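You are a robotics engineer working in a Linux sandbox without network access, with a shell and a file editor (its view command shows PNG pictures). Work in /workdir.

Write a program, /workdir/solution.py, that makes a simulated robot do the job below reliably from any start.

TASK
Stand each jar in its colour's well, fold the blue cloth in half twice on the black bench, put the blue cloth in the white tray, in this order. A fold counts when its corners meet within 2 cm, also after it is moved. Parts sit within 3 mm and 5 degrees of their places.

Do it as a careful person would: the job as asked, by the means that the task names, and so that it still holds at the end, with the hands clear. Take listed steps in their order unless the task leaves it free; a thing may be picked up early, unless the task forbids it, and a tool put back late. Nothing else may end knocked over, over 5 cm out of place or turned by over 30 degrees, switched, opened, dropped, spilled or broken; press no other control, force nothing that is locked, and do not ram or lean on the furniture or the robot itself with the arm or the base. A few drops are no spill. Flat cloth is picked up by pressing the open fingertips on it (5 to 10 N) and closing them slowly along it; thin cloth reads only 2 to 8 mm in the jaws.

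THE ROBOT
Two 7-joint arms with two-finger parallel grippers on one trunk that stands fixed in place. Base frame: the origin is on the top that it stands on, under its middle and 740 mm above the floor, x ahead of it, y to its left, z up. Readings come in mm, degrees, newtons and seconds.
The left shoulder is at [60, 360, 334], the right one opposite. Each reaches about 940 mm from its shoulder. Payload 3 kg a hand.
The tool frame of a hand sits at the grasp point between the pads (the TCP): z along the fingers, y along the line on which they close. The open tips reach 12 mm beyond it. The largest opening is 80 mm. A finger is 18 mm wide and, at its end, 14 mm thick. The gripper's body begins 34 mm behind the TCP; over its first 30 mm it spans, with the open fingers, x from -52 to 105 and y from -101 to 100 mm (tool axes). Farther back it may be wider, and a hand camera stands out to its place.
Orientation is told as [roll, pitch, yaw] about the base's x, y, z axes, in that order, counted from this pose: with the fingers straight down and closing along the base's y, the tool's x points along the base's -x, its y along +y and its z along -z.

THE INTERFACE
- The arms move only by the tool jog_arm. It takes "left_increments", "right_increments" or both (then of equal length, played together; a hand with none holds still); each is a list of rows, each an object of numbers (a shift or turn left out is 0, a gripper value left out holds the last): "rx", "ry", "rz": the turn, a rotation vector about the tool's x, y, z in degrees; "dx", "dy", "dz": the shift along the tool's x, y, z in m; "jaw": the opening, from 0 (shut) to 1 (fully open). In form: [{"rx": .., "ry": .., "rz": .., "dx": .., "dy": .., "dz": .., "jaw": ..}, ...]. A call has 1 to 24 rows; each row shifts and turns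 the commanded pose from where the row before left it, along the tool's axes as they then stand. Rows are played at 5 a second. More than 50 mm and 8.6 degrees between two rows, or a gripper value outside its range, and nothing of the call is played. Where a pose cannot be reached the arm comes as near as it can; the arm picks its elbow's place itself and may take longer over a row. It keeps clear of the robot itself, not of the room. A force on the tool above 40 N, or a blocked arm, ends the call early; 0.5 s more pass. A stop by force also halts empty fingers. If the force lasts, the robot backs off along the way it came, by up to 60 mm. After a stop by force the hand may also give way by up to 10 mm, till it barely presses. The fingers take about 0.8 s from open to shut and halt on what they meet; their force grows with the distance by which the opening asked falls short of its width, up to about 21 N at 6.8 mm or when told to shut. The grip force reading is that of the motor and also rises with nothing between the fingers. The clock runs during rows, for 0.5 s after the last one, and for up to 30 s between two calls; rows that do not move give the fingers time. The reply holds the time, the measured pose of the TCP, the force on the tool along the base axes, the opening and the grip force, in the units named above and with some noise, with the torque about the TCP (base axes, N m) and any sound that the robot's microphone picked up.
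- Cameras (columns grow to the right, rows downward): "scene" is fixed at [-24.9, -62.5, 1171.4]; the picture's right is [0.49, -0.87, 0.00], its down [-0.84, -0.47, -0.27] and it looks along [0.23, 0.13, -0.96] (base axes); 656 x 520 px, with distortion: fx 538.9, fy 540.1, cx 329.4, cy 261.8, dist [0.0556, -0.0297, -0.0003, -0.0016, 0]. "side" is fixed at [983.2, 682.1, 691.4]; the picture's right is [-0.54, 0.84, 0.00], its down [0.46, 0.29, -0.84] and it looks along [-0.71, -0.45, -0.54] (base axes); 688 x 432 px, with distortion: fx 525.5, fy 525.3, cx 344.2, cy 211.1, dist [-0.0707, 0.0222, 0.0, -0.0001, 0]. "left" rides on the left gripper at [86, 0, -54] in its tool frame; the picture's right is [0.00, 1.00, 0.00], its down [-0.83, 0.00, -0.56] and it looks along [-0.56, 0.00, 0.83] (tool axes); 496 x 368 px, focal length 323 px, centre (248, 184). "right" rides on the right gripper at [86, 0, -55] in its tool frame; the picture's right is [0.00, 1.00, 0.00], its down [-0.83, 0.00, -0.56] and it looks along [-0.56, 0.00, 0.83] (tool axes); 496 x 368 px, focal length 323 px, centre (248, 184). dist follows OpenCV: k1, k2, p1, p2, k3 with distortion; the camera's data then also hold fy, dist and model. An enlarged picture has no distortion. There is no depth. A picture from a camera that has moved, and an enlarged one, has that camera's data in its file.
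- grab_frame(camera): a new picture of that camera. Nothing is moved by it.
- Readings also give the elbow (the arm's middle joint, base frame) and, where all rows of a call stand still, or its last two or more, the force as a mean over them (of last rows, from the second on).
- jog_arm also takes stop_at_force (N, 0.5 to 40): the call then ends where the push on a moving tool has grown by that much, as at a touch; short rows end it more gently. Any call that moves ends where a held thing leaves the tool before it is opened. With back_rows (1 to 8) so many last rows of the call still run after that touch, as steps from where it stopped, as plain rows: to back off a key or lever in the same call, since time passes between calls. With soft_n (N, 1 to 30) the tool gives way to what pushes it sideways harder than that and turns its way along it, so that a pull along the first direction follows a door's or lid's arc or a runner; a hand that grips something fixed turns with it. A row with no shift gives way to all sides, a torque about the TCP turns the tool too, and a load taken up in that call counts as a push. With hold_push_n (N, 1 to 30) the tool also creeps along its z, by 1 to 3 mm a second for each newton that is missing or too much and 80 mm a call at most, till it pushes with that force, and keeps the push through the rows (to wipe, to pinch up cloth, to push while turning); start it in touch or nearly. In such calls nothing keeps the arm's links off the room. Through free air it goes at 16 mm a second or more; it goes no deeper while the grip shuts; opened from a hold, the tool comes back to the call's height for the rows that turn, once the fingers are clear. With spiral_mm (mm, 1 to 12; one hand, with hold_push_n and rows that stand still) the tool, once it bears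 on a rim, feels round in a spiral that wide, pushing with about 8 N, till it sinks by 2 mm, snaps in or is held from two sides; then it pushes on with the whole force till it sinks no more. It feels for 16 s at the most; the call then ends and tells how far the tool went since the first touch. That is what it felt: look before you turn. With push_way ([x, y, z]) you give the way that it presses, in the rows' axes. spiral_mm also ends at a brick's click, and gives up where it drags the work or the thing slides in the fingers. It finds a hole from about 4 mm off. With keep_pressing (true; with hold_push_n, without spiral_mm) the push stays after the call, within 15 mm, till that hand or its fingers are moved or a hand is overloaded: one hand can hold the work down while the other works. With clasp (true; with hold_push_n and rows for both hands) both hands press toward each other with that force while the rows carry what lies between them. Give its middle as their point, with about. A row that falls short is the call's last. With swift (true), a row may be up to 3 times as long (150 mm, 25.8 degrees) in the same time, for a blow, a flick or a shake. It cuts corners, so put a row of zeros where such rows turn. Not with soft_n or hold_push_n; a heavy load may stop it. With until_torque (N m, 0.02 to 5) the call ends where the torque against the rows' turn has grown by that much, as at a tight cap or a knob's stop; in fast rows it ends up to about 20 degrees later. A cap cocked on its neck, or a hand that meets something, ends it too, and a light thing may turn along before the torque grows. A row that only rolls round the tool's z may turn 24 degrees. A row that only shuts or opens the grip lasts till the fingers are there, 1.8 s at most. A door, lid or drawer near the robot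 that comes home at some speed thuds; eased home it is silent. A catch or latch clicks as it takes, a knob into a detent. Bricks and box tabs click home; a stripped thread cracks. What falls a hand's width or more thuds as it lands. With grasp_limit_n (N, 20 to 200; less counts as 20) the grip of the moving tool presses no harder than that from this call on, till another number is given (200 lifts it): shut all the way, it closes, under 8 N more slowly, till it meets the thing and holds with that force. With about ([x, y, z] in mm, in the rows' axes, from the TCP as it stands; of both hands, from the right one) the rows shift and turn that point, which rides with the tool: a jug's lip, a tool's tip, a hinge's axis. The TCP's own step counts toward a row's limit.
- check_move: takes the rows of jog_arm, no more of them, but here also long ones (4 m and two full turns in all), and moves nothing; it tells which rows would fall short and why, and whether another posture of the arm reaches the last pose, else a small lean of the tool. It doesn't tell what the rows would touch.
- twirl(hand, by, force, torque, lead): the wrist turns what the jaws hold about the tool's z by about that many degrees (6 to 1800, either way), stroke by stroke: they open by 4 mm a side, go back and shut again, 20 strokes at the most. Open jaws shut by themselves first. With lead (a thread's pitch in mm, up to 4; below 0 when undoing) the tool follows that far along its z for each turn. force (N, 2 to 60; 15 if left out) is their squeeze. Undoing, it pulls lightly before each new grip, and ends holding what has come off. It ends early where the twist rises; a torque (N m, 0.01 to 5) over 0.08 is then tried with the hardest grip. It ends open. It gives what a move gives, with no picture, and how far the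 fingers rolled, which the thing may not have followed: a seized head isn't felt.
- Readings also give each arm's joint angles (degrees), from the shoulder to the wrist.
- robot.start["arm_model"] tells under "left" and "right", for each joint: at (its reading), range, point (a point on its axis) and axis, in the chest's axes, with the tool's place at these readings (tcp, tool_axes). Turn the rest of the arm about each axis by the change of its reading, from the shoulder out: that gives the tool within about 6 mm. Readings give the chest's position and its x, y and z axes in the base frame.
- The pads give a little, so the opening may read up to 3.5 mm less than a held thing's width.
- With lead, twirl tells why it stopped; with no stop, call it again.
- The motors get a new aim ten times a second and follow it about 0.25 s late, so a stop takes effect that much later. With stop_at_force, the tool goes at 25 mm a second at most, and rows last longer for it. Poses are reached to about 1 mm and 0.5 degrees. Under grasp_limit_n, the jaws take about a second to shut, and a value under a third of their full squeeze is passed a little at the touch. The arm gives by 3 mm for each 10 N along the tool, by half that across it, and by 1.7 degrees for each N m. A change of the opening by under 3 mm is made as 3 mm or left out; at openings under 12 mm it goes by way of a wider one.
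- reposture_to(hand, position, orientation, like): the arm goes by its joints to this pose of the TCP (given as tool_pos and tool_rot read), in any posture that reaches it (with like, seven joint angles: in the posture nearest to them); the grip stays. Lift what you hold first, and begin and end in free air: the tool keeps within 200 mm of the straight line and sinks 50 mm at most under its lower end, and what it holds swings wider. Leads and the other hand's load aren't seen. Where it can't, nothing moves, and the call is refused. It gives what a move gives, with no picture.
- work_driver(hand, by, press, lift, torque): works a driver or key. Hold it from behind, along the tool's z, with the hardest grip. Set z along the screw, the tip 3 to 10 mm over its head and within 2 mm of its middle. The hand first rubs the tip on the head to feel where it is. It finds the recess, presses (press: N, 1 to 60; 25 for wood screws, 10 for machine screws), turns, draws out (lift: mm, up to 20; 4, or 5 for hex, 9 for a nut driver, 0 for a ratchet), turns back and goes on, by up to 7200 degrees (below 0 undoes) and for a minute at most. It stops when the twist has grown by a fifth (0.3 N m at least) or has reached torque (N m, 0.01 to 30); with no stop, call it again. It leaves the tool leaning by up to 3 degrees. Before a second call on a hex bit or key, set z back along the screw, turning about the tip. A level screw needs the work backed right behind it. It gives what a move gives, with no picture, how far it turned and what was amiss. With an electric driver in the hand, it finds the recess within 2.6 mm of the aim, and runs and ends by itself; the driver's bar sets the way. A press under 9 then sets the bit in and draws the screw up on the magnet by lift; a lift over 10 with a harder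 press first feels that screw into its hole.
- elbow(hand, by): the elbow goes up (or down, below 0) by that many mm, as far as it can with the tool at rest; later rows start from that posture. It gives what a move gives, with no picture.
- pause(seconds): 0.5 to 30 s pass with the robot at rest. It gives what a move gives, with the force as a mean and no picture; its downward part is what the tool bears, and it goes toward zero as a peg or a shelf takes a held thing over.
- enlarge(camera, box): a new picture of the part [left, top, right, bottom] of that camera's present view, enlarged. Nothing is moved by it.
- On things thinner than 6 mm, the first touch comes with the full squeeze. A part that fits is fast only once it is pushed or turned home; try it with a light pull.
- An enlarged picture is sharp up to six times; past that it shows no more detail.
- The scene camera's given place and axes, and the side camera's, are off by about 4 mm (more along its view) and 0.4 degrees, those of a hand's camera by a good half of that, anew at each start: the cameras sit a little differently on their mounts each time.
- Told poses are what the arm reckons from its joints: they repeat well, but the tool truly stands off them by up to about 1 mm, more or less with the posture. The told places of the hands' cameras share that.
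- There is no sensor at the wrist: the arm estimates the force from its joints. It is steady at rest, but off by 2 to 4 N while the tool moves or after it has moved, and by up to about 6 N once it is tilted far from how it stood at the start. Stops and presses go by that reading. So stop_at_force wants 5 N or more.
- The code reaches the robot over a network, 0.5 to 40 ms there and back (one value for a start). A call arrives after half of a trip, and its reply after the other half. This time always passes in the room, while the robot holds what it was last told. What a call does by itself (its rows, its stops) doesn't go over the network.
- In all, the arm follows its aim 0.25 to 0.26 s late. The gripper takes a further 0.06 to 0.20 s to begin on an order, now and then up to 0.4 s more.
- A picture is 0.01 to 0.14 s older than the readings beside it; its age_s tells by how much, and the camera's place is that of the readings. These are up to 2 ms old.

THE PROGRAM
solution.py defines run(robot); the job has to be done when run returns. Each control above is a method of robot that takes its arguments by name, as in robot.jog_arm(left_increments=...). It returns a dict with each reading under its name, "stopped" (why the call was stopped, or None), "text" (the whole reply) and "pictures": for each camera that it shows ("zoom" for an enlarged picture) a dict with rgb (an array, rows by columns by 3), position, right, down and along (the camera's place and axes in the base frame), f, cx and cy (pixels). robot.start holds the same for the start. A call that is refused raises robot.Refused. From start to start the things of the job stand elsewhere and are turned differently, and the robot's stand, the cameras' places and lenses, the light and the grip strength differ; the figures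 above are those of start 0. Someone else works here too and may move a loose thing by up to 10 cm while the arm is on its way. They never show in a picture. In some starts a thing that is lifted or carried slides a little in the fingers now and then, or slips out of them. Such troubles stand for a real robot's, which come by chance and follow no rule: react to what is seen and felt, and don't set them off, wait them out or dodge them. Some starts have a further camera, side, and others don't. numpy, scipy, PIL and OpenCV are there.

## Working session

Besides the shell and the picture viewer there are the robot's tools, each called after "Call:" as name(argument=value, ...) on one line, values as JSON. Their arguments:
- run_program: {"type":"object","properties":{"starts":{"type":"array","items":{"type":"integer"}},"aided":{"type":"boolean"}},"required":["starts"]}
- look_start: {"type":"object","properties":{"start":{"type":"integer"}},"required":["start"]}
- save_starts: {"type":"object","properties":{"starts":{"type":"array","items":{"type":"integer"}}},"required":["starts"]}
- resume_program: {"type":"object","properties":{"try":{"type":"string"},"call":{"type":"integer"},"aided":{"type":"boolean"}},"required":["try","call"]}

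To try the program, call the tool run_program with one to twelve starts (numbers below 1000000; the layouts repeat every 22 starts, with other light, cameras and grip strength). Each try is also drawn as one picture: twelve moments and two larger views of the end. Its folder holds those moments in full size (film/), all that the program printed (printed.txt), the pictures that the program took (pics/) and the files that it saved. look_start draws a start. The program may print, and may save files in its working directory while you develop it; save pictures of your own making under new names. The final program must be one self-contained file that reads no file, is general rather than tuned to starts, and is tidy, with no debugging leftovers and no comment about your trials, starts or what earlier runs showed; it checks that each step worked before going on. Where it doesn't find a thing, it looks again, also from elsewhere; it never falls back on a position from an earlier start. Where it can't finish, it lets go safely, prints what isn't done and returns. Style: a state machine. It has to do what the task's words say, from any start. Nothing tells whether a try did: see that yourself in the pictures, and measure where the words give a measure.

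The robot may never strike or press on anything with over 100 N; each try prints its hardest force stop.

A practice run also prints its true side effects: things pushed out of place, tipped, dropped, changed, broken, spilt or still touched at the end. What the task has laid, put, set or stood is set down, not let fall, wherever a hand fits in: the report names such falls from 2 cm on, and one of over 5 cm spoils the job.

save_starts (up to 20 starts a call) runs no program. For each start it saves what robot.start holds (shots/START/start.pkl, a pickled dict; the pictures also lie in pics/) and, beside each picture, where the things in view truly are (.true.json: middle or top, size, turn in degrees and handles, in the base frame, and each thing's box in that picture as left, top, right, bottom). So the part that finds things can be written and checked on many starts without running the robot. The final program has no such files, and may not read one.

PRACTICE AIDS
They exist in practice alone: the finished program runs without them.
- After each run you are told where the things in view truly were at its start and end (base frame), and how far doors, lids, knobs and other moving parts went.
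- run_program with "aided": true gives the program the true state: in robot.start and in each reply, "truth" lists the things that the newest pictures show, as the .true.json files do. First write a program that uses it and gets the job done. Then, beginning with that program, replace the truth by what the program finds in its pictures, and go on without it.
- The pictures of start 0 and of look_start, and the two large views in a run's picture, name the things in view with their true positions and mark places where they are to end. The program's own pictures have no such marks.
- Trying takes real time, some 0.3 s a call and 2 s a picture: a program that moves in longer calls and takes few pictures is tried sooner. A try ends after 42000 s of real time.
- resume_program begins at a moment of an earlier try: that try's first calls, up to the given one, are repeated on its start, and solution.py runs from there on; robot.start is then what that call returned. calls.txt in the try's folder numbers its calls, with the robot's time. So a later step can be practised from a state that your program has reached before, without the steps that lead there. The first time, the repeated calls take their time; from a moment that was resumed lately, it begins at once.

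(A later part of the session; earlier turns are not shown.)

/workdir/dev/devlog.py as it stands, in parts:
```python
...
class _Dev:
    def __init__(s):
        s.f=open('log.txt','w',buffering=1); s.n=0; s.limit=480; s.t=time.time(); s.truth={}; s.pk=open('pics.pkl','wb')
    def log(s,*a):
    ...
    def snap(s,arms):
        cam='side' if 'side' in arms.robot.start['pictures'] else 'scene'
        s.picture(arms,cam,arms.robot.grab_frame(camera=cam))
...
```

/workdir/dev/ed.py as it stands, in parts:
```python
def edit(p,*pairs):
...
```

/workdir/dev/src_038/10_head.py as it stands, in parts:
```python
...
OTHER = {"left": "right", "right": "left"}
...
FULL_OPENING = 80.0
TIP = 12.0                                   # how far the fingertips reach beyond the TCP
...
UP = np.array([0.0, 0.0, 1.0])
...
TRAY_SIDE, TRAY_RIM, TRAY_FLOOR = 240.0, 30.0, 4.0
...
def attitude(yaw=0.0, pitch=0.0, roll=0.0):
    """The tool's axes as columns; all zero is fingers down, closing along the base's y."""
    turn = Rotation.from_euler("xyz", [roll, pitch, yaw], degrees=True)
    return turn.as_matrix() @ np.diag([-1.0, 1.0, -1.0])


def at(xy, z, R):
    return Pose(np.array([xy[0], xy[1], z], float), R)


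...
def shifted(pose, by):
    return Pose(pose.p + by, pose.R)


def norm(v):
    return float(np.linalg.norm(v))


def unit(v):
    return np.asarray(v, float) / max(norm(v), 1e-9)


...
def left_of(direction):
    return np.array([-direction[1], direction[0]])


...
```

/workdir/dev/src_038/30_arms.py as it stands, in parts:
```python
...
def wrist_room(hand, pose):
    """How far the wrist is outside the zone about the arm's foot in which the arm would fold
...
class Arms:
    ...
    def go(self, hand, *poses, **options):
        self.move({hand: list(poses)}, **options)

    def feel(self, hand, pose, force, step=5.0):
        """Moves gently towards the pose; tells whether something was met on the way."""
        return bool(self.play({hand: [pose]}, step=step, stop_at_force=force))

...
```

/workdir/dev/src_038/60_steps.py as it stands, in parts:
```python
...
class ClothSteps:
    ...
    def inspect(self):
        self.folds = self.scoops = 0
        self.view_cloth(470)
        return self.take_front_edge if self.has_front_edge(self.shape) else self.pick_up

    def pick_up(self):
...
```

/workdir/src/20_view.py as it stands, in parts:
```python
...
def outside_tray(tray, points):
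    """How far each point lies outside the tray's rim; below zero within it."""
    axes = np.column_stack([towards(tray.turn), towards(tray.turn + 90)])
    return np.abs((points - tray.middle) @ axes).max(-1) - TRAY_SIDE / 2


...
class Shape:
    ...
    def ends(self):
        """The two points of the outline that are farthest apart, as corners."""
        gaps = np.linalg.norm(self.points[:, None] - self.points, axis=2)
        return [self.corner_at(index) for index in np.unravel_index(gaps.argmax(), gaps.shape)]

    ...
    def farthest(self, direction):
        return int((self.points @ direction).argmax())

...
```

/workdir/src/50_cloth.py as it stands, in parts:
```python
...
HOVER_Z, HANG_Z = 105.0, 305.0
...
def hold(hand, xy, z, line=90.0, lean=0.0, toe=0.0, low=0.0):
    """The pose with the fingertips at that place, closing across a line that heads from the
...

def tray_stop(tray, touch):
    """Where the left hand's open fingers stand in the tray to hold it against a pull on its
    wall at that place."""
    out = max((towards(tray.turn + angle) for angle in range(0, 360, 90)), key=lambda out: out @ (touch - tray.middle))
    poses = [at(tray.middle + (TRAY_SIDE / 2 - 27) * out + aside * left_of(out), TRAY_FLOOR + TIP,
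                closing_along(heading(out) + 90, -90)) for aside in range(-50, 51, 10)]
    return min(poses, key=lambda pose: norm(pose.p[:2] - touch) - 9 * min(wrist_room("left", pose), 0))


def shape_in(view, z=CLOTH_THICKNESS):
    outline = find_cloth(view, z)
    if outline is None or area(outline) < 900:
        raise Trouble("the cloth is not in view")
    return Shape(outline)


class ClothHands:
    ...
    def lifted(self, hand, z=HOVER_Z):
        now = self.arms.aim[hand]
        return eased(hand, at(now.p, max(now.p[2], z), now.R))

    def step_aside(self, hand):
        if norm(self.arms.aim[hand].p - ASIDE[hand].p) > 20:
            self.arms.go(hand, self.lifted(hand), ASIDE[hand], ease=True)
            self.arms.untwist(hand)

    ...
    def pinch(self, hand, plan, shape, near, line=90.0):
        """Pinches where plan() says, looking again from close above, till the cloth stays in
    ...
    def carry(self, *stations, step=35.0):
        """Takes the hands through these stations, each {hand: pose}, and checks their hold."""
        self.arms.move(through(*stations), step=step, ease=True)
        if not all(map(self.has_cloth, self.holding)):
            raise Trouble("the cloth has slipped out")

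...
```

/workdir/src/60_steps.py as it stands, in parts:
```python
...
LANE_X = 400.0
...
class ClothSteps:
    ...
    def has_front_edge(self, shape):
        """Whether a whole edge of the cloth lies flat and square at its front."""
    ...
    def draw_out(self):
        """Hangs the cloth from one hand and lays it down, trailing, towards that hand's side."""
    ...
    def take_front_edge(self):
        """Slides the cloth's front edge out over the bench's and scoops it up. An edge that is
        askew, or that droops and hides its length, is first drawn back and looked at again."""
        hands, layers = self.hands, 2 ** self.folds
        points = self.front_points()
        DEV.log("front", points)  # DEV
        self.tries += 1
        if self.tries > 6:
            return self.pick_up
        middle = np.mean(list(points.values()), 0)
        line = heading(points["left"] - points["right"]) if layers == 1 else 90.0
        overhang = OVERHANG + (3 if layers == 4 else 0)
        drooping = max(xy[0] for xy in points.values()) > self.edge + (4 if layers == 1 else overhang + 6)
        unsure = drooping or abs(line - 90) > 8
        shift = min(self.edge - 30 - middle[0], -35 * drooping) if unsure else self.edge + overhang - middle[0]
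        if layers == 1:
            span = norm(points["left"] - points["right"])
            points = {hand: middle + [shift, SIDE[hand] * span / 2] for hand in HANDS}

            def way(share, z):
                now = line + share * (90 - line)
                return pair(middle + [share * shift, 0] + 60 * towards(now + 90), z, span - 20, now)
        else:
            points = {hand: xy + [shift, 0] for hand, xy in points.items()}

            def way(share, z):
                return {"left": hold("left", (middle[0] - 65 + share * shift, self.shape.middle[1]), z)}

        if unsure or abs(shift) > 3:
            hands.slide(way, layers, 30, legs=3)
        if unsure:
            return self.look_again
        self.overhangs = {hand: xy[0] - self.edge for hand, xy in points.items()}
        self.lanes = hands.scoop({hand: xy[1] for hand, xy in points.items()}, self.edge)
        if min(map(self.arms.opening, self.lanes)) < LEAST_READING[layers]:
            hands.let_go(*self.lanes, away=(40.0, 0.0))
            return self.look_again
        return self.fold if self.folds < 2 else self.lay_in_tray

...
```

```bash
cd /workdir; grep -n "" src/60_steps.py | sed -n 38,122p; cut -c1-260 runs/040_start2/log.txt
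```

```text
38:            raise Trouble("the bench's edge is not in view")
39:
40:    # spreading
41:
42:    def has_front_edge(self, shape):
43:        """Whether a whole edge of the cloth lies flat and square at its front."""
44:        right, left = shape.box()[:2]
45:        corners = shape.box_corners()[:2]
46:        side = corners[1] - corners[0]
47:        square = all(80 < shape.corner_at(index).angle < 109 for index in (right, left))
48:        bow = gap_to_line(shape.side(right, left), *corners).max()
49:        placed = np.all(np.abs(corners - [self.edge - 60, 20]) < (95, 250))
50:        DEV.log("inspect", norm(side), square, round(bow), placed, round(shape.area / 973))  # DEV
51:        return (square and bow < 28 and placed and abs(norm(side) - CLOTH_SIDE - 3) < 14
52:                and shape.area > 0.5 * CLOTH_SIDE ** 2)
53:
54:    def inspect(self):
55:        """Sees how the cloth lies, at first and after any trouble."""
56:        self.view_cloth(470)
57:        self.tries += 1
58:        if self.folds == 1 and self.tries < 4 and self.is_folded(1):
59:            return self.turn_strip
60:        self.folds = 0
61:        if self.has_front_edge(self.shape):
62:            return self.take_front_edge
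63:        against = outside_tray(self.tray, self.shape.points).min() < 8 and outside_tray(self.tray, self.middle) > 0
64:        return self.free_cloth if against else self.pick_up
65:
66:    def free_cloth(self):
67:        """Cloth that lies against the tray may be caught on its wall, so the left hand holds the
68:        tray down while the right one draws the cloth away."""
69:        arms, hands = self.arms, self.hands
70:        touch = self.shape.points[outside_tray(self.tray, self.shape.points).argmin()]
71:        away, stop = unit((LANE_X, -150) - touch), tray_stop(self.tray, touch)
72:        self.keeper = "right"
73:        hands.step_aside("left")
74:        hands.pinch("right", pinch_at_corner, self.shape, self.shape.points[self.shape.farthest(away)])
75:        hands.carry({"right": hold("right", touch + 240 * away, 60)})
76:        arms.go("left", at(stop.p, HOVER_Z + 30, stop.R), at(stop.p, 55, stop.R), opening=FULL_OPENING)
77:        arms.feel("left", shifted(stop, -5 * UP), 14)
78:        for out, z in ((470, 110), (230, 430)):
79:            caught = arms.feel("right", hold("right", touch + out * away, z), 24)
80:            DEV.snap(arms)  # DEV
81:            if not caught:
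82:                break
83:            arms.go("right", hold("right", touch + 240 * away, 90))
84:        arms.rise(HOVER_Z, "left")
85:        return self.draw_out
86:
87:    def pick_up(self):
88:        """Takes the cloth by the end that is easiest to reach."""
89:        def effort(end):
90:            cramped = min(wrist_room("left", at(end.xy + 30 * end.inward, TIP, attitude())), 0)
91:            return norm(end.xy - (LANE_X, 0)) - 9 * cramped
92:
93:        end = min(self.shape.ends(), key=effort)
94:        self.keeper = "left" if end.xy[1] > -60 else "right"
95:        self.hands.step_aside(OTHER[self.keeper])
96:        self.hands.pinch(self.keeper, pinch_at_corner, self.shape, end.xy)
97:        return self.draw_out
98:
99:    def draw_out(self):
100:        """Hangs the cloth from one hand and lays it down, trailing, towards that hand's side."""
101:        hands, hand, way = self.hands, self.keeper, SIDE[self.keeper]
102:        self.folds = self.lays = self.tries = 0
103:        hands.step_aside(OTHER[hand])
104:        hands.carry({hand: hands.lifted(hand, 170)}, {hand: hold(hand, (LANE_X, -170 * way), 420)})
105:        self.arms.untwist(hand)
106:        hands.carry({hand: hold(hand, (LANE_X, 40 * way), 250)}, {hand: hold(hand, (LANE_X, 265 * way), 45)})
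107:        return self.take_tail
108:
109:    def change_hands(self, shape, corner):
110:        """Lets go of the cloth and takes it by that corner with the other hand."""
111:        self.hands.let_go(self.keeper)
112:        self.hands.step_aside(self.keeper)
113:        self.keeper = OTHER[self.keeper]
114:        self.hands.pinch(self.keeper, pinch_at_corner, shape, corner)
115:        return self.draw_out
116:
117:    def take_tail(self):
118:        """The trailing end is a corner. If the cloth trails short or is thick in the jaws it does
119:        not hang by a corner yet, and the free hand takes over; else it takes an edge beside it."""
120:        hands, keeper, free = self.hands, self.keeper, OTHER[self.keeper]
121:        shape = hands.look_from_side(free, (LANE_X, 30 * SIDE[free]), 340)
122:        tail = shape.farthest(towards(90 * SIDE[free]))
STATE look_for_tray
  t87.9 (294s) L [204,-182,196][0,25,-50] F[-1,2,0] o45.8 q[41,29,36,103,-6,76,29] R [520,-479,361][0,0,90] F[2,0,0] o60.1 q[14,-15,-26,129,-8,64,-99] 
  t92.2 (9s) L [382,520,385][-1,34,0] F[0,-1,-2] o79.6 q[-10,-14,-9,124,-12,102,-17] R [520,-479,360][0,0,90] F[2,0,-1] o60.1 q[14,-15,-26,129,-8,64,-99] 
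  pic 0 left [[326, 103, 1], [266, 227, 1], [322, 335, 3], [256, 296, 43]] 65.0 0.21
tray Tray(middle=array([296., 464.]), turn=np.float64(16.0)) 0.7281298
STATE inspect
  t94.7 (6s) L [430,149,374][1,34,0] F[-1,2,-3] o79.6 q[8,-3,15,114,13,101,22] R [520,-480,360][0,0,90] F[1,0,-1] o60.1 q[14,-15,-26,129,-8,64,-99] 
  pic 1 left
view 527.7788055839787 22 [[326, 90], [336, 337], [243, 299], [279, 100]]
inspect 247.00632239586918 True 23 False 22
STATE free_cloth
  t98.6 (10s) L [520,480,360][0,0,-90] F[-1,-1,-1] o79.6 q[3,-14,-17,129,-4,64,-101] R [520,-480,360][0,0,90] F[1,0,-1] o60.1 q[14,-15,-26,129,-8,64,-99] 
  t102.5 (7s) L [520,480,360][0,0,-90] F[-1,0,-1] o79.6 q[3,-14,-17,129,-4,64,-101] R [298,122,106][0,0,66] F[1,-1,0] o46.0 q[48,21,15,130,-11,31,6] 
  pic 2 right
  t103.6 (6s) L [520,480,360][0,0,-90] F[-1,0,-1] o79.6 q[3,-14,-17,129,-4,64,-101] R [299,125,34][0,0,66] F[2,0,0] o46.0 q[51,31,12,127,-15,23,9] 
  t105.1 (12s) L [520,480,360][0,0,-90] F[-1,0,-1] o79.6 q[3,-14,-17,129,-4,64,-101] R [299,127,15][0,0,66] F[1,-1,6] o46.0 q[51,34,11,126,-16,21,10] 
  t105.8 (7s) L [520,480,360][0,0,-90] F[-1,0,-1] o79.6 q[3,-14,-17,129,-4,64,-101] R [299,126,15][0,0,65] F[2,0,10] o46.0 q[51,34,11,126,-16,21,10] 
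  t114.5 (93s) L [520,480,360][0,0,-90] F[-1,0,-1] o79.6 q[3,-14,-17,129,-4,64,-101] R [298,126,15][0,0,65] F[0,1,11] o7.7 q[52,34,10,126,-16,21,10] 
  t115.9 (14s) L [520,480,360][0,0,-90] F[-1,0,-1] o79.6 q[3,-14,-17,129,-4,64,-101] R [298,124,36][0,0,65] F[2,-1,-1] o3.7 q[51,31,11,127,-15,24,10] 
pinched right [298.3 125.3  12.3] 65 7.7 3.7
  t117.0 (11s) L [520,480,360][0,0,-90] F[-1,0,-1] o79.6 q[3,-14,-17,129,-4,64,-101] R [343,120,72][0,0,90] F[1,0,-1] o3.7 q[41,28,17,125,-16,29,-19] 
  t121.4 (44s) L [351,383,55][0,0,-74] F[1,1,-1] o79.6 q[-88,-34,108,165,84,32,-135] R [342,120,73][0,0,90] F[2,0,-1] o3.7 q[41,28,18,125,-16,29,-19] 
WARN arms 154 [3.7 4.9]
  t123.9 (24s) L [352,382,16][0,0,-74] F[0,-1,1] o79.9 q[-99,-41,121,160,97,34,-143] R [343,120,72][0,0,90] F[2,0,0] o3.7 q[41,28,18,125,-16,29,-19] stopped in row 9 (left hand): the force on the tool changed by as much as was asked; the commanded pose now lie
  t129.2 (69s) L [352,382,16][0,0,-74] F[-1,-1,1] o79.6 q[-99,-41,121,160,96,34,-143] R [366,7,96][0,0,90] F[2,0,-1] o3.7 q[29,15,20,142,-11,24,-32] 
  t134.5 (74s) L [352,382,16][0,0,-74] F[0,0,0] o79.6 q[-99,-41,121,160,96,35,-143] R [391,-106,119][0,0,90] F[2,2,-1] o3.7 q[18,3,19,153,-2,24,-51] 
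  pic 3 scene [[404, -133, 109], [368, 46, 1], [343, 257, 7], [464, 43, 1]] 136.0 0.27
  t136.2 (20s) L [352,382,104][0,0,-74] F[-1,0,1] o79.6 q[-68,-38,85,169,72,40,-125] R [391,-105,119][0,0,90] F[1,2,0] o3.7 q[18,3,19,153,-2,24,-51] 
STATE draw_out
```

View /workdir/runs/040_start2/film.png

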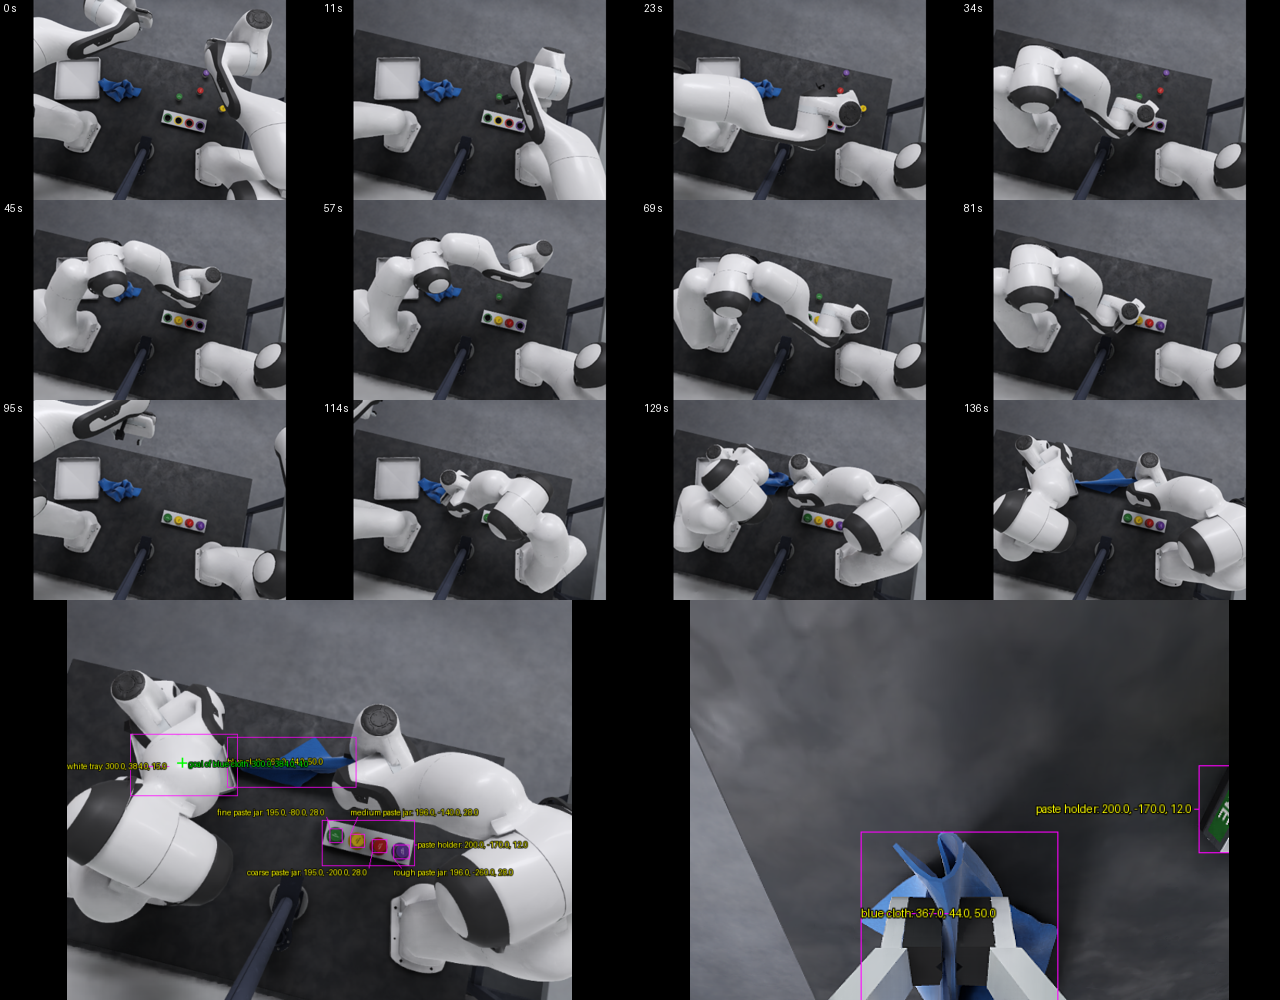

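```bash
cd /workdir; cat > /tmp/e1.py <<'EOF'
import sys; sys.path.insert(0,'dev')
from ed import edit
edit('50_cloth.py',
('''    """Where the left hand's open fingers stand in the tray to hold it against a pull on its
    wall at that place."""''','''    """Where the left hand's open fingers stand inside the tray's far wall, to hold the tray
    against a pull at that place."""'''),
('''at(tray.middle + (TRAY_SIDE / 2 - 27) * out + aside * left_of(out), TRAY_FLOOR + TIP,''','''at(tray.middle - (TRAY_SIDE / 2 - 21) * out + aside * left_of(out), TRAY_FLOOR + TIP + 6,'''))
edit('60_steps.py',
('''        tray down while the right one draws the cloth away."""''','''        tray back while the right one draws the cloth away."""'''),
('''        hands.step_aside("left")
        hands.pinch("right", pinch_at_corner, self.shape, self.shape.points[self.shape.farthest(away)])
        hands.carry({"right": hold("right", touch + 240 * away, 60)})
        arms.go("left", at(stop.p, HOVER_Z + 30, stop.R), at(stop.p, 55, stop.R), opening=FULL_OPENING)
        arms.feel("left", shifted(stop, -5 * UP), 14)
''','''        arms.go("left", at(stop.p, HOVER_Z + 30, stop.R), at(stop.p, 55, stop.R), opening=FULL_OPENING, ease=True)
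        arms.feel("left", stop, 20)
        hands.pinch("right", pinch_at_corner, self.shape, self.shape.points[self.shape.farthest(away)])
        hands.carry({"right": hold("right", touch + 240 * away, 60)})
'''))
EOF
python3 /tmp/e1.py; python3 dev/build.py dev/x6.py
```

```text
(no output)
```

Call:
resume_program(try="038_start2", call=96, aided=true)

```text
start 2: the program ran to its end; ended at 154 s after 24 calls; force stops 0; side effects: none; picture: runs/041_start2/film.png
truly, at the start (base frame, mm): rough paste jar middle [489.0, -231.0, 22.0], turned -152.0 degrees; coarse paste jar middle [383.0, -220.0, 22.0], turned 175.0 degrees; medium paste jar middle [315.0, -358.0, 22.0], turned 173.0 degrees; fine paste jar middle [324.0, -114.0, 22.0], turned 96.0 degrees; blue cloth middle [288.0, 226.0, 20.0], its own corners [[326.0, 103.0, 1.0], [266.0, 227.0, 1.0], [322.0, 335.0, 3.0], [256.0, 296.0, 43.0]], 21% lying open; black bench top [150.0, 150.0, 0.0], turned 90.0 degrees; tray top [296.0, 463.0, 4.0], turned 105.0 degrees; paste holder middle [200.0, -170.0, 12.0], turned 90.0 degrees
truly, at the end (base frame, mm): rough paste jar middle [196.0, -260.0, 28.0], turned -166.0 degrees; coarse paste jar middle [195.0, -200.0, 28.0], turned 161.0 degrees; medium paste jar middle [196.0, -140.0, 28.0], turned 159.0 degrees; fine paste jar middle [195.0, -80.0, 28.0], turned 81.0 degrees; blue cloth middle [330.0, 216.0, 15.0], its own corners [[382.0, 94.0, 1.0], [343.0, 191.0, 1.0], [298.0, 331.0, 10.0], [399.0, 198.0, 3.0]], 32% lying open; black bench top [150.0, 150.0, 0.0], turned 90.0 degrees; tray top [297.0, 456.0, 4.0], turned 106.0 degrees; white tray middle [297.0, 456.0, 15.0], turned 106.0 degrees
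```

```bash
cd /workdir; cut -c1-300 runs/041_start2/log.txt | sed -n 10,60p; tail -5 runs/041_start2/calls.txt | cut -c1-300
```

```text
inspect 245.73795349378133 True 23 False 22
STATE free_cloth
  t101.0 (14s) L [268,559,56][-3,-1,-74] F[0,1,0] o79.6 q[2,5,-38,171,25,8,-135] R [520,-480,360][0,0,90] F[1,-1,0] o60.1 q[14,-15,-26,129,-8,64,-99] 
  t103.0 (5s) L [268,559,23][0,0,-74] F[0,1,-1] o79.6 q[-34,16,6,165,68,-2,-170] R [520,-480,360][0,0,90] F[1,-1,0] o60.1 q[14,-15,-26,129,-8,64,-99] 
  t107.1 (9s) L [268,560,23][0,0,-74] F[0,1,-1] o79.6 q[-34,16,6,165,68,-2,-170] R [300,123,106][0,0,67] F[1,1,0] o46.0 q[48,21,15,129,-10,31,4] 
  pic 2 right
  t108.1 (6s) L [268,559,23][0,0,-74] F[-1,1,-1] o79.6 q[-34,16,6,165,68,-2,-170] R [298,126,34][0,0,66] F[2,-1,2] o46.0 q[51,31,11,127,-15,23,9] 
  t109.6 (13s) L [268,559,23][0,0,-74] F[-1,1,-1] o79.6 q[-34,16,6,165,68,-2,-170] R [299,126,15][0,0,66] F[2,-1,6] o46.0 q[53,34,9,126,-15,21,9] 
  t110.3 (6s) L [268,559,23][0,0,-74] F[0,1,-1] o79.6 q[-34,16,6,165,68,-2,-170] R [299,126,15][0,0,65] F[2,-2,10] o46.0 q[52,34,10,126,-14,21,8] 
  t123.2 (105s) L [268,559,23][0,0,-74] F[0,1,-1] o79.6 q[-34,16,6,165,68,-2,-170] R [298,127,15][0,0,65] F[3,0,11] o6.6 q[53,34,9,126,-14,21,9] 
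  t124.1 (10s) L [268,559,23][0,0,-74] F[-1,1,-1] o79.6 q[-34,16,6,165,68,-2,-170] R [298,125,36][0,0,65] F[1,0,0] o5.9 q[52,31,10,127,-14,23,8] 
pinched right [297.9 125.7  12.3] 65 6.6 5.9
  t125.2 (13s) L [268,559,23][0,0,-74] F[0,1,-1] o79.6 q[-34,16,6,165,68,-2,-170] R [342,120,72][0,0,90] F[1,0,0] o5.9 q[41,28,17,125,-16,29,-19] 
  t130.5 (64s) L [268,559,23][0,0,-74] F[-1,1,-1] o79.6 q[-34,16,6,165,68,-2,-170] R [366,7,96][0,0,90] F[1,-1,0] o5.9 q[30,15,19,141,-12,25,-31] 
  t134.8 (48s) L [268,560,23][0,0,-74] F[0,1,-1] o79.6 q[-34,16,6,165,68,-2,-170] R [386,-85,116][0,0,90] F[1,1,0] o0.0 q[20,5,19,152,-4,24,-47] stopped in row 20 (right hand): the held thing left the tool; the commanded pose is now the measured one
  pic 3 scene [[382, 93, 1], [343, 191, 1], [299, 330, 10], [399, 198, 3]] 52.0 0.32
  t136.3 (9s) L [268,559,23][0,0,-74] F[0,1,0] o79.6 q[-34,16,6,165,68,-2,-170] R [342,120,101][0,0,90] F[2,0,0] o0.0 q[38,24,20,125,-16,33,-20] 
  t141.6 (11s) L [268,559,23][0,0,-74] F[-1,1,0] o79.6 q[-34,16,6,165,68,-2,-170] R [343,122,219][0,0,90] F[0,0,-1] o0.0 q[34,11,26,124,-6,47,-26] 
  t146.9 (13s) L [268,559,23][0,0,-74] F[-1,1,0] o79.6 q[-34,16,6,165,68,-2,-170] R [343,125,337][0,0,90] F[1,-2,0] o0.0 q[34,2,26,115,-1,63,-30] 
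  t151.6 (12s) L [268,559,23][0,0,-74] F[0,1,0] o79.6 q[-34,16,6,165,68,-2,-170] R [342,126,440][0,0,90] F[1,-1,0] o0.0 q[33,0,26,103,0,77,-30] 
  pic 4 scene [[382, 94, 1], [343, 191, 1], [299, 330, 10], [399, 198, 3]] 51.0 0.32
  t154.4 (9s) L [268,559,107][0,0,-74] F[-1,2,-1] o79.6 q[76,34,-99,170,67,36,-162] R [343,127,440][0,0,90] F[0,0,0] o0.0 q[33,0,26,103,0,77,-30] 
STATE draw_out
116 141.6 s jog_arm
117 146.9 s jog_arm
118 151.6 s jog_arm
119 151.6 s grab_frame
120 154.4 s jog_arm
```

View /workdir/runs/041_start2/film.png

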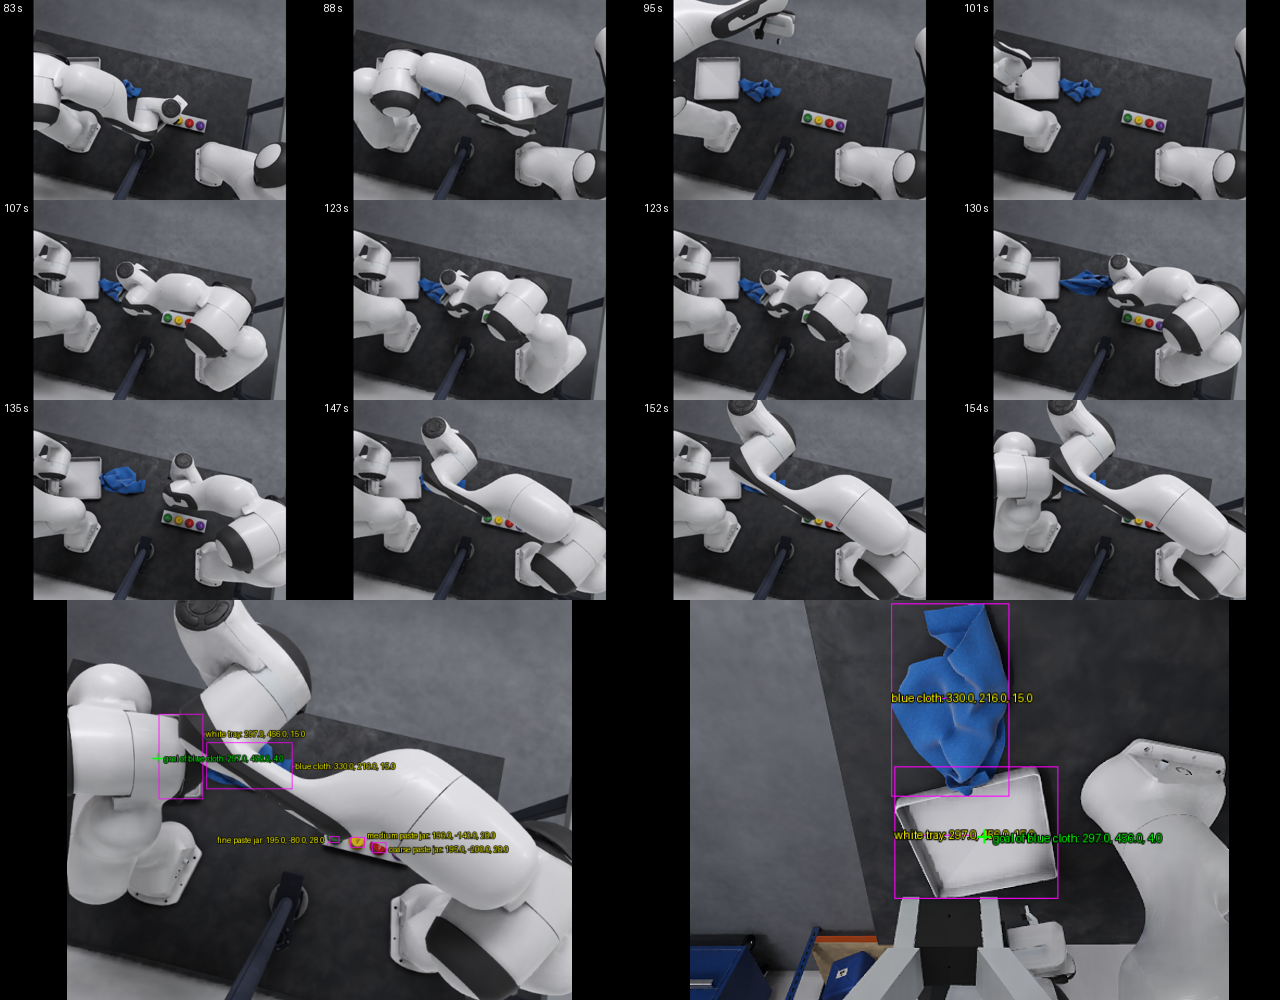

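```bash
cd /workdir; cp -r src dev/src_041; cat > /tmp/e1.py <<'EOF'
import sys; sys.path.insert(0,'dev')
from ed import edit
edit('50_cloth.py', (('def tray_stop(tray, touch):','def shape_in('),''))
edit('60_steps.py',
(('''        against = outside_tray(self.tray, self.shape.points).min() < 8''','''    def draw_out(self):'''),
'''        return self.pick_up

    def pick_up(self):
        """Takes the cloth by the end that is easiest to reach. Where it lies against the tray it
        may be caught on the wall, and is lifted straight up from there."""
        def effort(end):
            cramped = min(wrist_room("left", at(end.xy + 30 * end.inward, TIP, attitude())), 0)
            return norm(end.xy - (LANE_X, 0)) - 9 * cramped

        end = min(self.shape.ends(), key=effort)
        gaps = outside_tray(self.tray, self.shape.points)
        touch = self.shape.points[gaps.argmin()]
        self.keeper = "left" if end.xy[1] > -60 else "right"
        self.hands.step_aside(OTHER[self.keeper])
        self.hands.pinch(self.keeper, pinch_at_corner, self.shape, end.xy)
        if gaps.min() < 8 and self.keeper == "left":
            above = touch + 25 * unit(self.tray.middle - touch) + [30, 0]
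            self.hands.carry({"left": self.hands.lifted("left", 170)}, {"left": hold("left", above, 330)})
            DEV.snap(self.arms)  # DEV
            self.hands.carry({"left": hold("left", above, 500)}, step=15.0)
            DEV.snap(self.arms)  # DEV
        return self.draw_out

'''))
EOF
python3 /tmp/e1.py; python3 dev/build.py dev/x6.py; sed -n 50,90p src/60_steps.py
```

```text
        DEV.log("inspect", norm(side), square, round(bow), placed, round(shape.area / 973))  # DEV
        return (square and bow < 28 and placed and abs(norm(side) - CLOTH_SIDE - 3) < 14
                and shape.area > 0.5 * CLOTH_SIDE ** 2)

    def inspect(self):
        """Sees how the cloth lies, at first and after any trouble."""
        self.view_cloth(470)
        self.tries += 1
        if self.folds == 1 and self.tries < 4 and self.is_folded(1):
            return self.turn_strip
        self.folds = 0
        if self.has_front_edge(self.shape):
            return self.take_front_edge
        return self.pick_up

    def pick_up(self):
        """Takes the cloth by the end that is easiest to reach. Where it lies against the tray it
        may be caught on the wall, and is lifted straight up from there."""
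        def effort(end):
            cramped = min(wrist_room("left", at(end.xy + 30 * end.inward, TIP, attitude())), 0)
            return norm(end.xy - (LANE_X, 0)) - 9 * cramped

        end = min(self.shape.ends(), key=effort)
        gaps = outside_tray(self.tray, self.shape.points)
        touch = self.shape.points[gaps.argmin()]
        self.keeper = "left" if end.xy[1] > -60 else "right"
        self.hands.step_aside(OTHER[self.keeper])
        self.hands.pinch(self.keeper, pinch_at_corner, self.shape, end.xy)
        if gaps.min() < 8 and self.keeper == "left":
            above = touch + 25 * unit(self.tray.middle - touch) + [30, 0]
            self.hands.carry({"left": self.hands.lifted("left", 170)}, {"left": hold("left", above, 330)})
            DEV.snap(self.arms)  # DEV
            self.hands.carry({"left": hold("left", above, 500)}, step=15.0)
            DEV.snap(self.arms)  # DEV
        return self.draw_out

    def draw_out(self):
        """Hangs the cloth from one hand and lays it down, trailing, towards that hand's side."""
        hands, hand, way = self.hands, self.keeper, SIDE[self.keeper]
        self.folds = self.lays = self.tries = 0
        hands.step_aside(OTHER[hand])
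```

Call:
resume_program(try="038_start2", call=96, aided=true)

```text
start 2: the program ran to its end; ended at 148 s after 30 calls; force stops 0; side effects: pk cloth is still touched; picture: runs/042_start2/film.png
truly, at the start (base frame, mm): rough paste jar middle [489.0, -231.0, 22.0], turned -152.0 degrees; coarse paste jar middle [383.0, -220.0, 22.0], turned 175.0 degrees; medium paste jar middle [315.0, -358.0, 22.0], turned 173.0 degrees; fine paste jar middle [324.0, -114.0, 22.0], turned 96.0 degrees; blue cloth middle [288.0, 226.0, 20.0], its own corners [[326.0, 103.0, 1.0], [266.0, 227.0, 1.0], [322.0, 335.0, 3.0], [256.0, 296.0, 43.0]], 21% lying open; black bench top [150.0, 150.0, 0.0], turned 90.0 degrees; tray top [296.0, 463.0, 4.0], turned 105.0 degrees; paste holder middle [200.0, -170.0, 12.0], turned 90.0 degrees
truly, at the end (base frame, mm): rough paste jar middle [196.0, -260.0, 28.0], turned -166.0 degrees; coarse paste jar middle [195.0, -200.0, 28.0], turned 161.0 degrees; medium paste jar middle [196.0, -140.0, 28.0], turned 159.0 degrees; fine paste jar middle [195.0, -80.0, 28.0], turned 81.0 degrees; blue cloth middle [377.0, 142.0, 8.0], its own corners [[398.0, 309.0, 16.0], [377.0, 89.0, 4.0], [343.0, -31.0, 5.0], [442.0, 149.0, 1.0]], 43% lying open; black bench top [150.0, 150.0, 0.0], turned 90.0 degrees; tray top [296.0, 463.0, 4.0], turned 105.0 degrees; paste holder middle [200.0, -170.0, 12.0], turned 90.0 degrees; white tray middle [296.0, 463.0, 15.0], turned 105.0 degrees
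```

```bash
cd /workdir; cut -c1-200 runs/042_start2/log.txt | sed -n 11,60p | cut -c1-130; python3 - <<'EOF'
import pickle,glob,json,numpy as np
for s in range(22):
    try:
        f=sorted(glob.glob(f'/workdir/shots/{s}/pics/*scene.true.json'))[0]
    except Exception as e:
        print(s,'none'); continue
    T=json.load(open(f)); T=T if isinstance(T,list) else T.get('things',T)
    c=[t for t in T if 'cloth' in t['name']]; tr=[t for t in T if t['name'] in('tray','white tray')]
    print(s, c and (np.round(c[0].get('middle')), np.round(c[0]['own_corners'])[:,:2].astype(int).tolist()), tr and tr[0].get('top',tr[0].get('middle')))
EOF
```

```text
STATE pick_up
  t98.8 (11s) L [300,122,105][0,0,-114] F[-1,2,0] o45.8 q[30,-4,16,168,4,16,-72] R [520,-479,360][0,0,90] F[1,-1,-1] o60.1 q[14,-1
  pic 2 left
  t99.8 (5s) L [292,123,34][0,0,-110] F[0,0,2] o45.8 q[38,13,2,165,-22,2,-48] R [520,-479,360][0,0,90] F[1,0,0] o60.1 q[14,-15,-26
  t101.2 (15s) L [293,123,14][0,0,-110] F[-2,2,13] o45.5 q[44,19,-4,163,-24,-3,-46] R [520,-479,360][0,0,90] F[1,0,-1] o60.1 q[14,
  t102.0 (8s) L [293,123,14][1,0,-110] F[0,1,11] o45.3 q[44,19,-4,163,-24,-3,-46] R [520,-480,360][0,0,90] F[1,0,-1] o60.1 q[14,-1
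  t111.8 (102s) L [293,124,15][0,0,-110] F[0,2,2] o6.8 q[43,18,-3,163,-24,-2,-46] R [520,-480,360][0,0,90] F[1,0,-1] o60.1 q[14,-1
  t112.7 (9s) L [291,123,36][0,-1,-110] F[0,1,-1] o6.8 q[34,13,5,165,-22,2,-49] R [520,-480,360][0,0,90] F[1,0,0] o60.1 q[14,-15,-
pinched left [291.7 123.4  12.3] -110 6.8 6.8
WARN posture left -122 [0.8, -35.2, -4.1, 147.7, -1.6, 92.8, -91.4] [322.0, 378.1, 343.9]
  t115.8 (36s) L [322,378,344][-25,-2,-89] F[0,0,-1] o6.8 q[1,-35,-4,148,-2,93,-91] R [520,-479,360][0,0,90] F[1,0,0] o60.1 q[14,-
  pic 3 scene [[306, 360, 317], [323, 394, 110], [268, 366, 5], [340, 498, 89]] 350.0 0.13
  t118.7 (27s) L [324,381,512][-26,-2,-90] F[0,1,-2] o6.8 q[2,-34,-4,122,-1,117,-91] R [520,-479,360][0,0,90] F[1,0,0] o60.1 q[14,
  pic 4 scene [[309, 363, 485], [285, 390, 282], [301, 389, 134], [373, 443, 246]] 518.0 0.1
STATE draw_out
  t123.0 (44s) L [400,-170,432][0,0,-90] F[-1,1,0] o4.4 q[23,16,40,88,-10,81,-27] R [520,-480,360][0,0,90] F[1,0,0] o60.1 q[14,-15
  t127.7 (45s) L [401,264,58][0,0,-90] F[1,1,0] o4.4 q[-2,10,14,163,-16,8,-63] R [520,-480,360][0,0,90] F[0,0,0] o60.1 q[14,-15,-2
STATE take_tail
  t130.8 (27s) L [400,264,57][0,0,-90] F[0,1,1] o4.4 q[-2,10,14,163,-16,8,-63] R [400,-57,249][0,18,90] F[1,0,0] o80.1 q[34,-2,12,
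  pic 5 right [[398, 245, 27], [378, 103, 4], [350, -36, 1], [442, 154, 1]] 64.0 0.39
trails 313.32008066388715
  t132.7 (17s) L [400,264,57][0,0,-90] F[0,1,0] o44.4 q[-2,10,14,163,-16,8,-63] R [400,-58,249][0,18,90] F[2,0,1] o80.1 q[34,-2,12
  t133.8 (3s) L [400,264,147][0,0,-90] F[0,2,0] o44.4 q[-5,-12,23,164,10,27,-82] R [400,-58,249][0,18,90] F[2,0,1] o80.1 q[34,-2,1
  t136.6 (6s) L [521,480,360][0,0,-90] F[0,0,0] o44.4 q[-17,-13,2,129,1,64,-105] R [400,-58,249][0,18,90] F[2,0,0] o80.1 q[34,-2,1
  t138.9 (4s) L [521,480,360][0,0,-90] F[0,0,0] o44.4 q[-17,-13,2,129,1,64,-105] R [354,-19,106][0,0,50] F[1,0,1] o46.0 q[36,10,12
  pic 6 right [[419, 321, 7], [378, 103, 4], [350, -35, 1], [442, 154, 1]] 43.0 0.43
  t139.9 (2s) L [521,480,360][0,0,-90] F[0,0,0] o44.4 q[-17,-14,2,129,1,64,-105] R [356,-17,35][0,0,48] F[3,-1,1] o46.0 q[40,22,7,
  t141.4 (6s) L [521,480,360][0,0,-90] F[0,0,0] o44.4 q[-17,-14,2,129,1,64,-105] R [354,-18,14][0,0,48] F[-1,-2,9] o46.0 q[41,26,6
  t142.1 (4s) L [521,480,360][0,0,-90] F[0,0,0] o44.4 q[-17,-13,2,129,1,64,-105] R [354,-18,14][0,0,48] F[0,-1,4] o46.0 q[41,26,6,
  t147.2 (29s) L [521,480,360][0,0,-90] F[0,0,0] o44.4 q[-17,-13,2,129,1,64,-105] R [354,-18,15][0,0,48] F[1,-2,5] o2.2 q[42,26,5,
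  t148.1 (8s) L [521,480,360][0,0,-90] F[0,0,0] o44.4 q[-17,-13,2,129,1,64,-105] R [354,-18,38][0,0,48] F[1,-1,-1] o2.2 q[40,22,7,
pinched right [354.3 -18.2  12.3] 48 2.2 2.2
STATE draw_outAttributeError: 'NoneType' object has no attribute 'rint'

The above exception was the direct cause of the following exception:

Traceback (most recent call last):
  File "<stdin>", line 9, in <module>
TypeError: loop of ufunc does not support argument 0 of type NoneType which has no callable rint method
```

```bash
cd /workdir; cat > /tmp/e1.py <<'EOF'
import sys; sys.path.insert(0,'dev')
from ed import edit
edit('60_steps.py',
('''        if self.has_front_edge(self.shape):
            return self.take_front_edge
        return self.pick_up
''','''        return self.take_front_edge if self.has_front_edge(self.shape) else self.pick_up
'''),
(('''        end = min(self.shape.ends(), key=effort)''','''    def draw_out(self):'''),
'''        hands, end = self.hands, min(self.shape.ends(), key=effort)
        self.keeper = "left" if end.xy[1] > -60 else "right"
        hands.step_aside(OTHER[self.keeper])
        hands.pinch(self.keeper, pinch_at_corner, self.shape, end.xy)
        gaps = outside_tray(self.tray, self.shape.points)
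        if gaps.min() < 8 and self.keeper == "left":
            x, y = self.shape.points[gaps.argmin()]
            hands.carry({"left": hands.lifted("left", 170)},
                        *[{"left": hold("left", (max(x, 380), y + 25), z)} for z in (330, 490)], step=25.0)
        return self.draw_out

'''))
EOF
python3 /tmp/e1.py; sed -i 's/s.limit=480/s.limit=600/' dev/devlog.py; python3 dev/build.py; python3 dev/mock.py 2>&1 | tail -5
```

```text
(no output)
```

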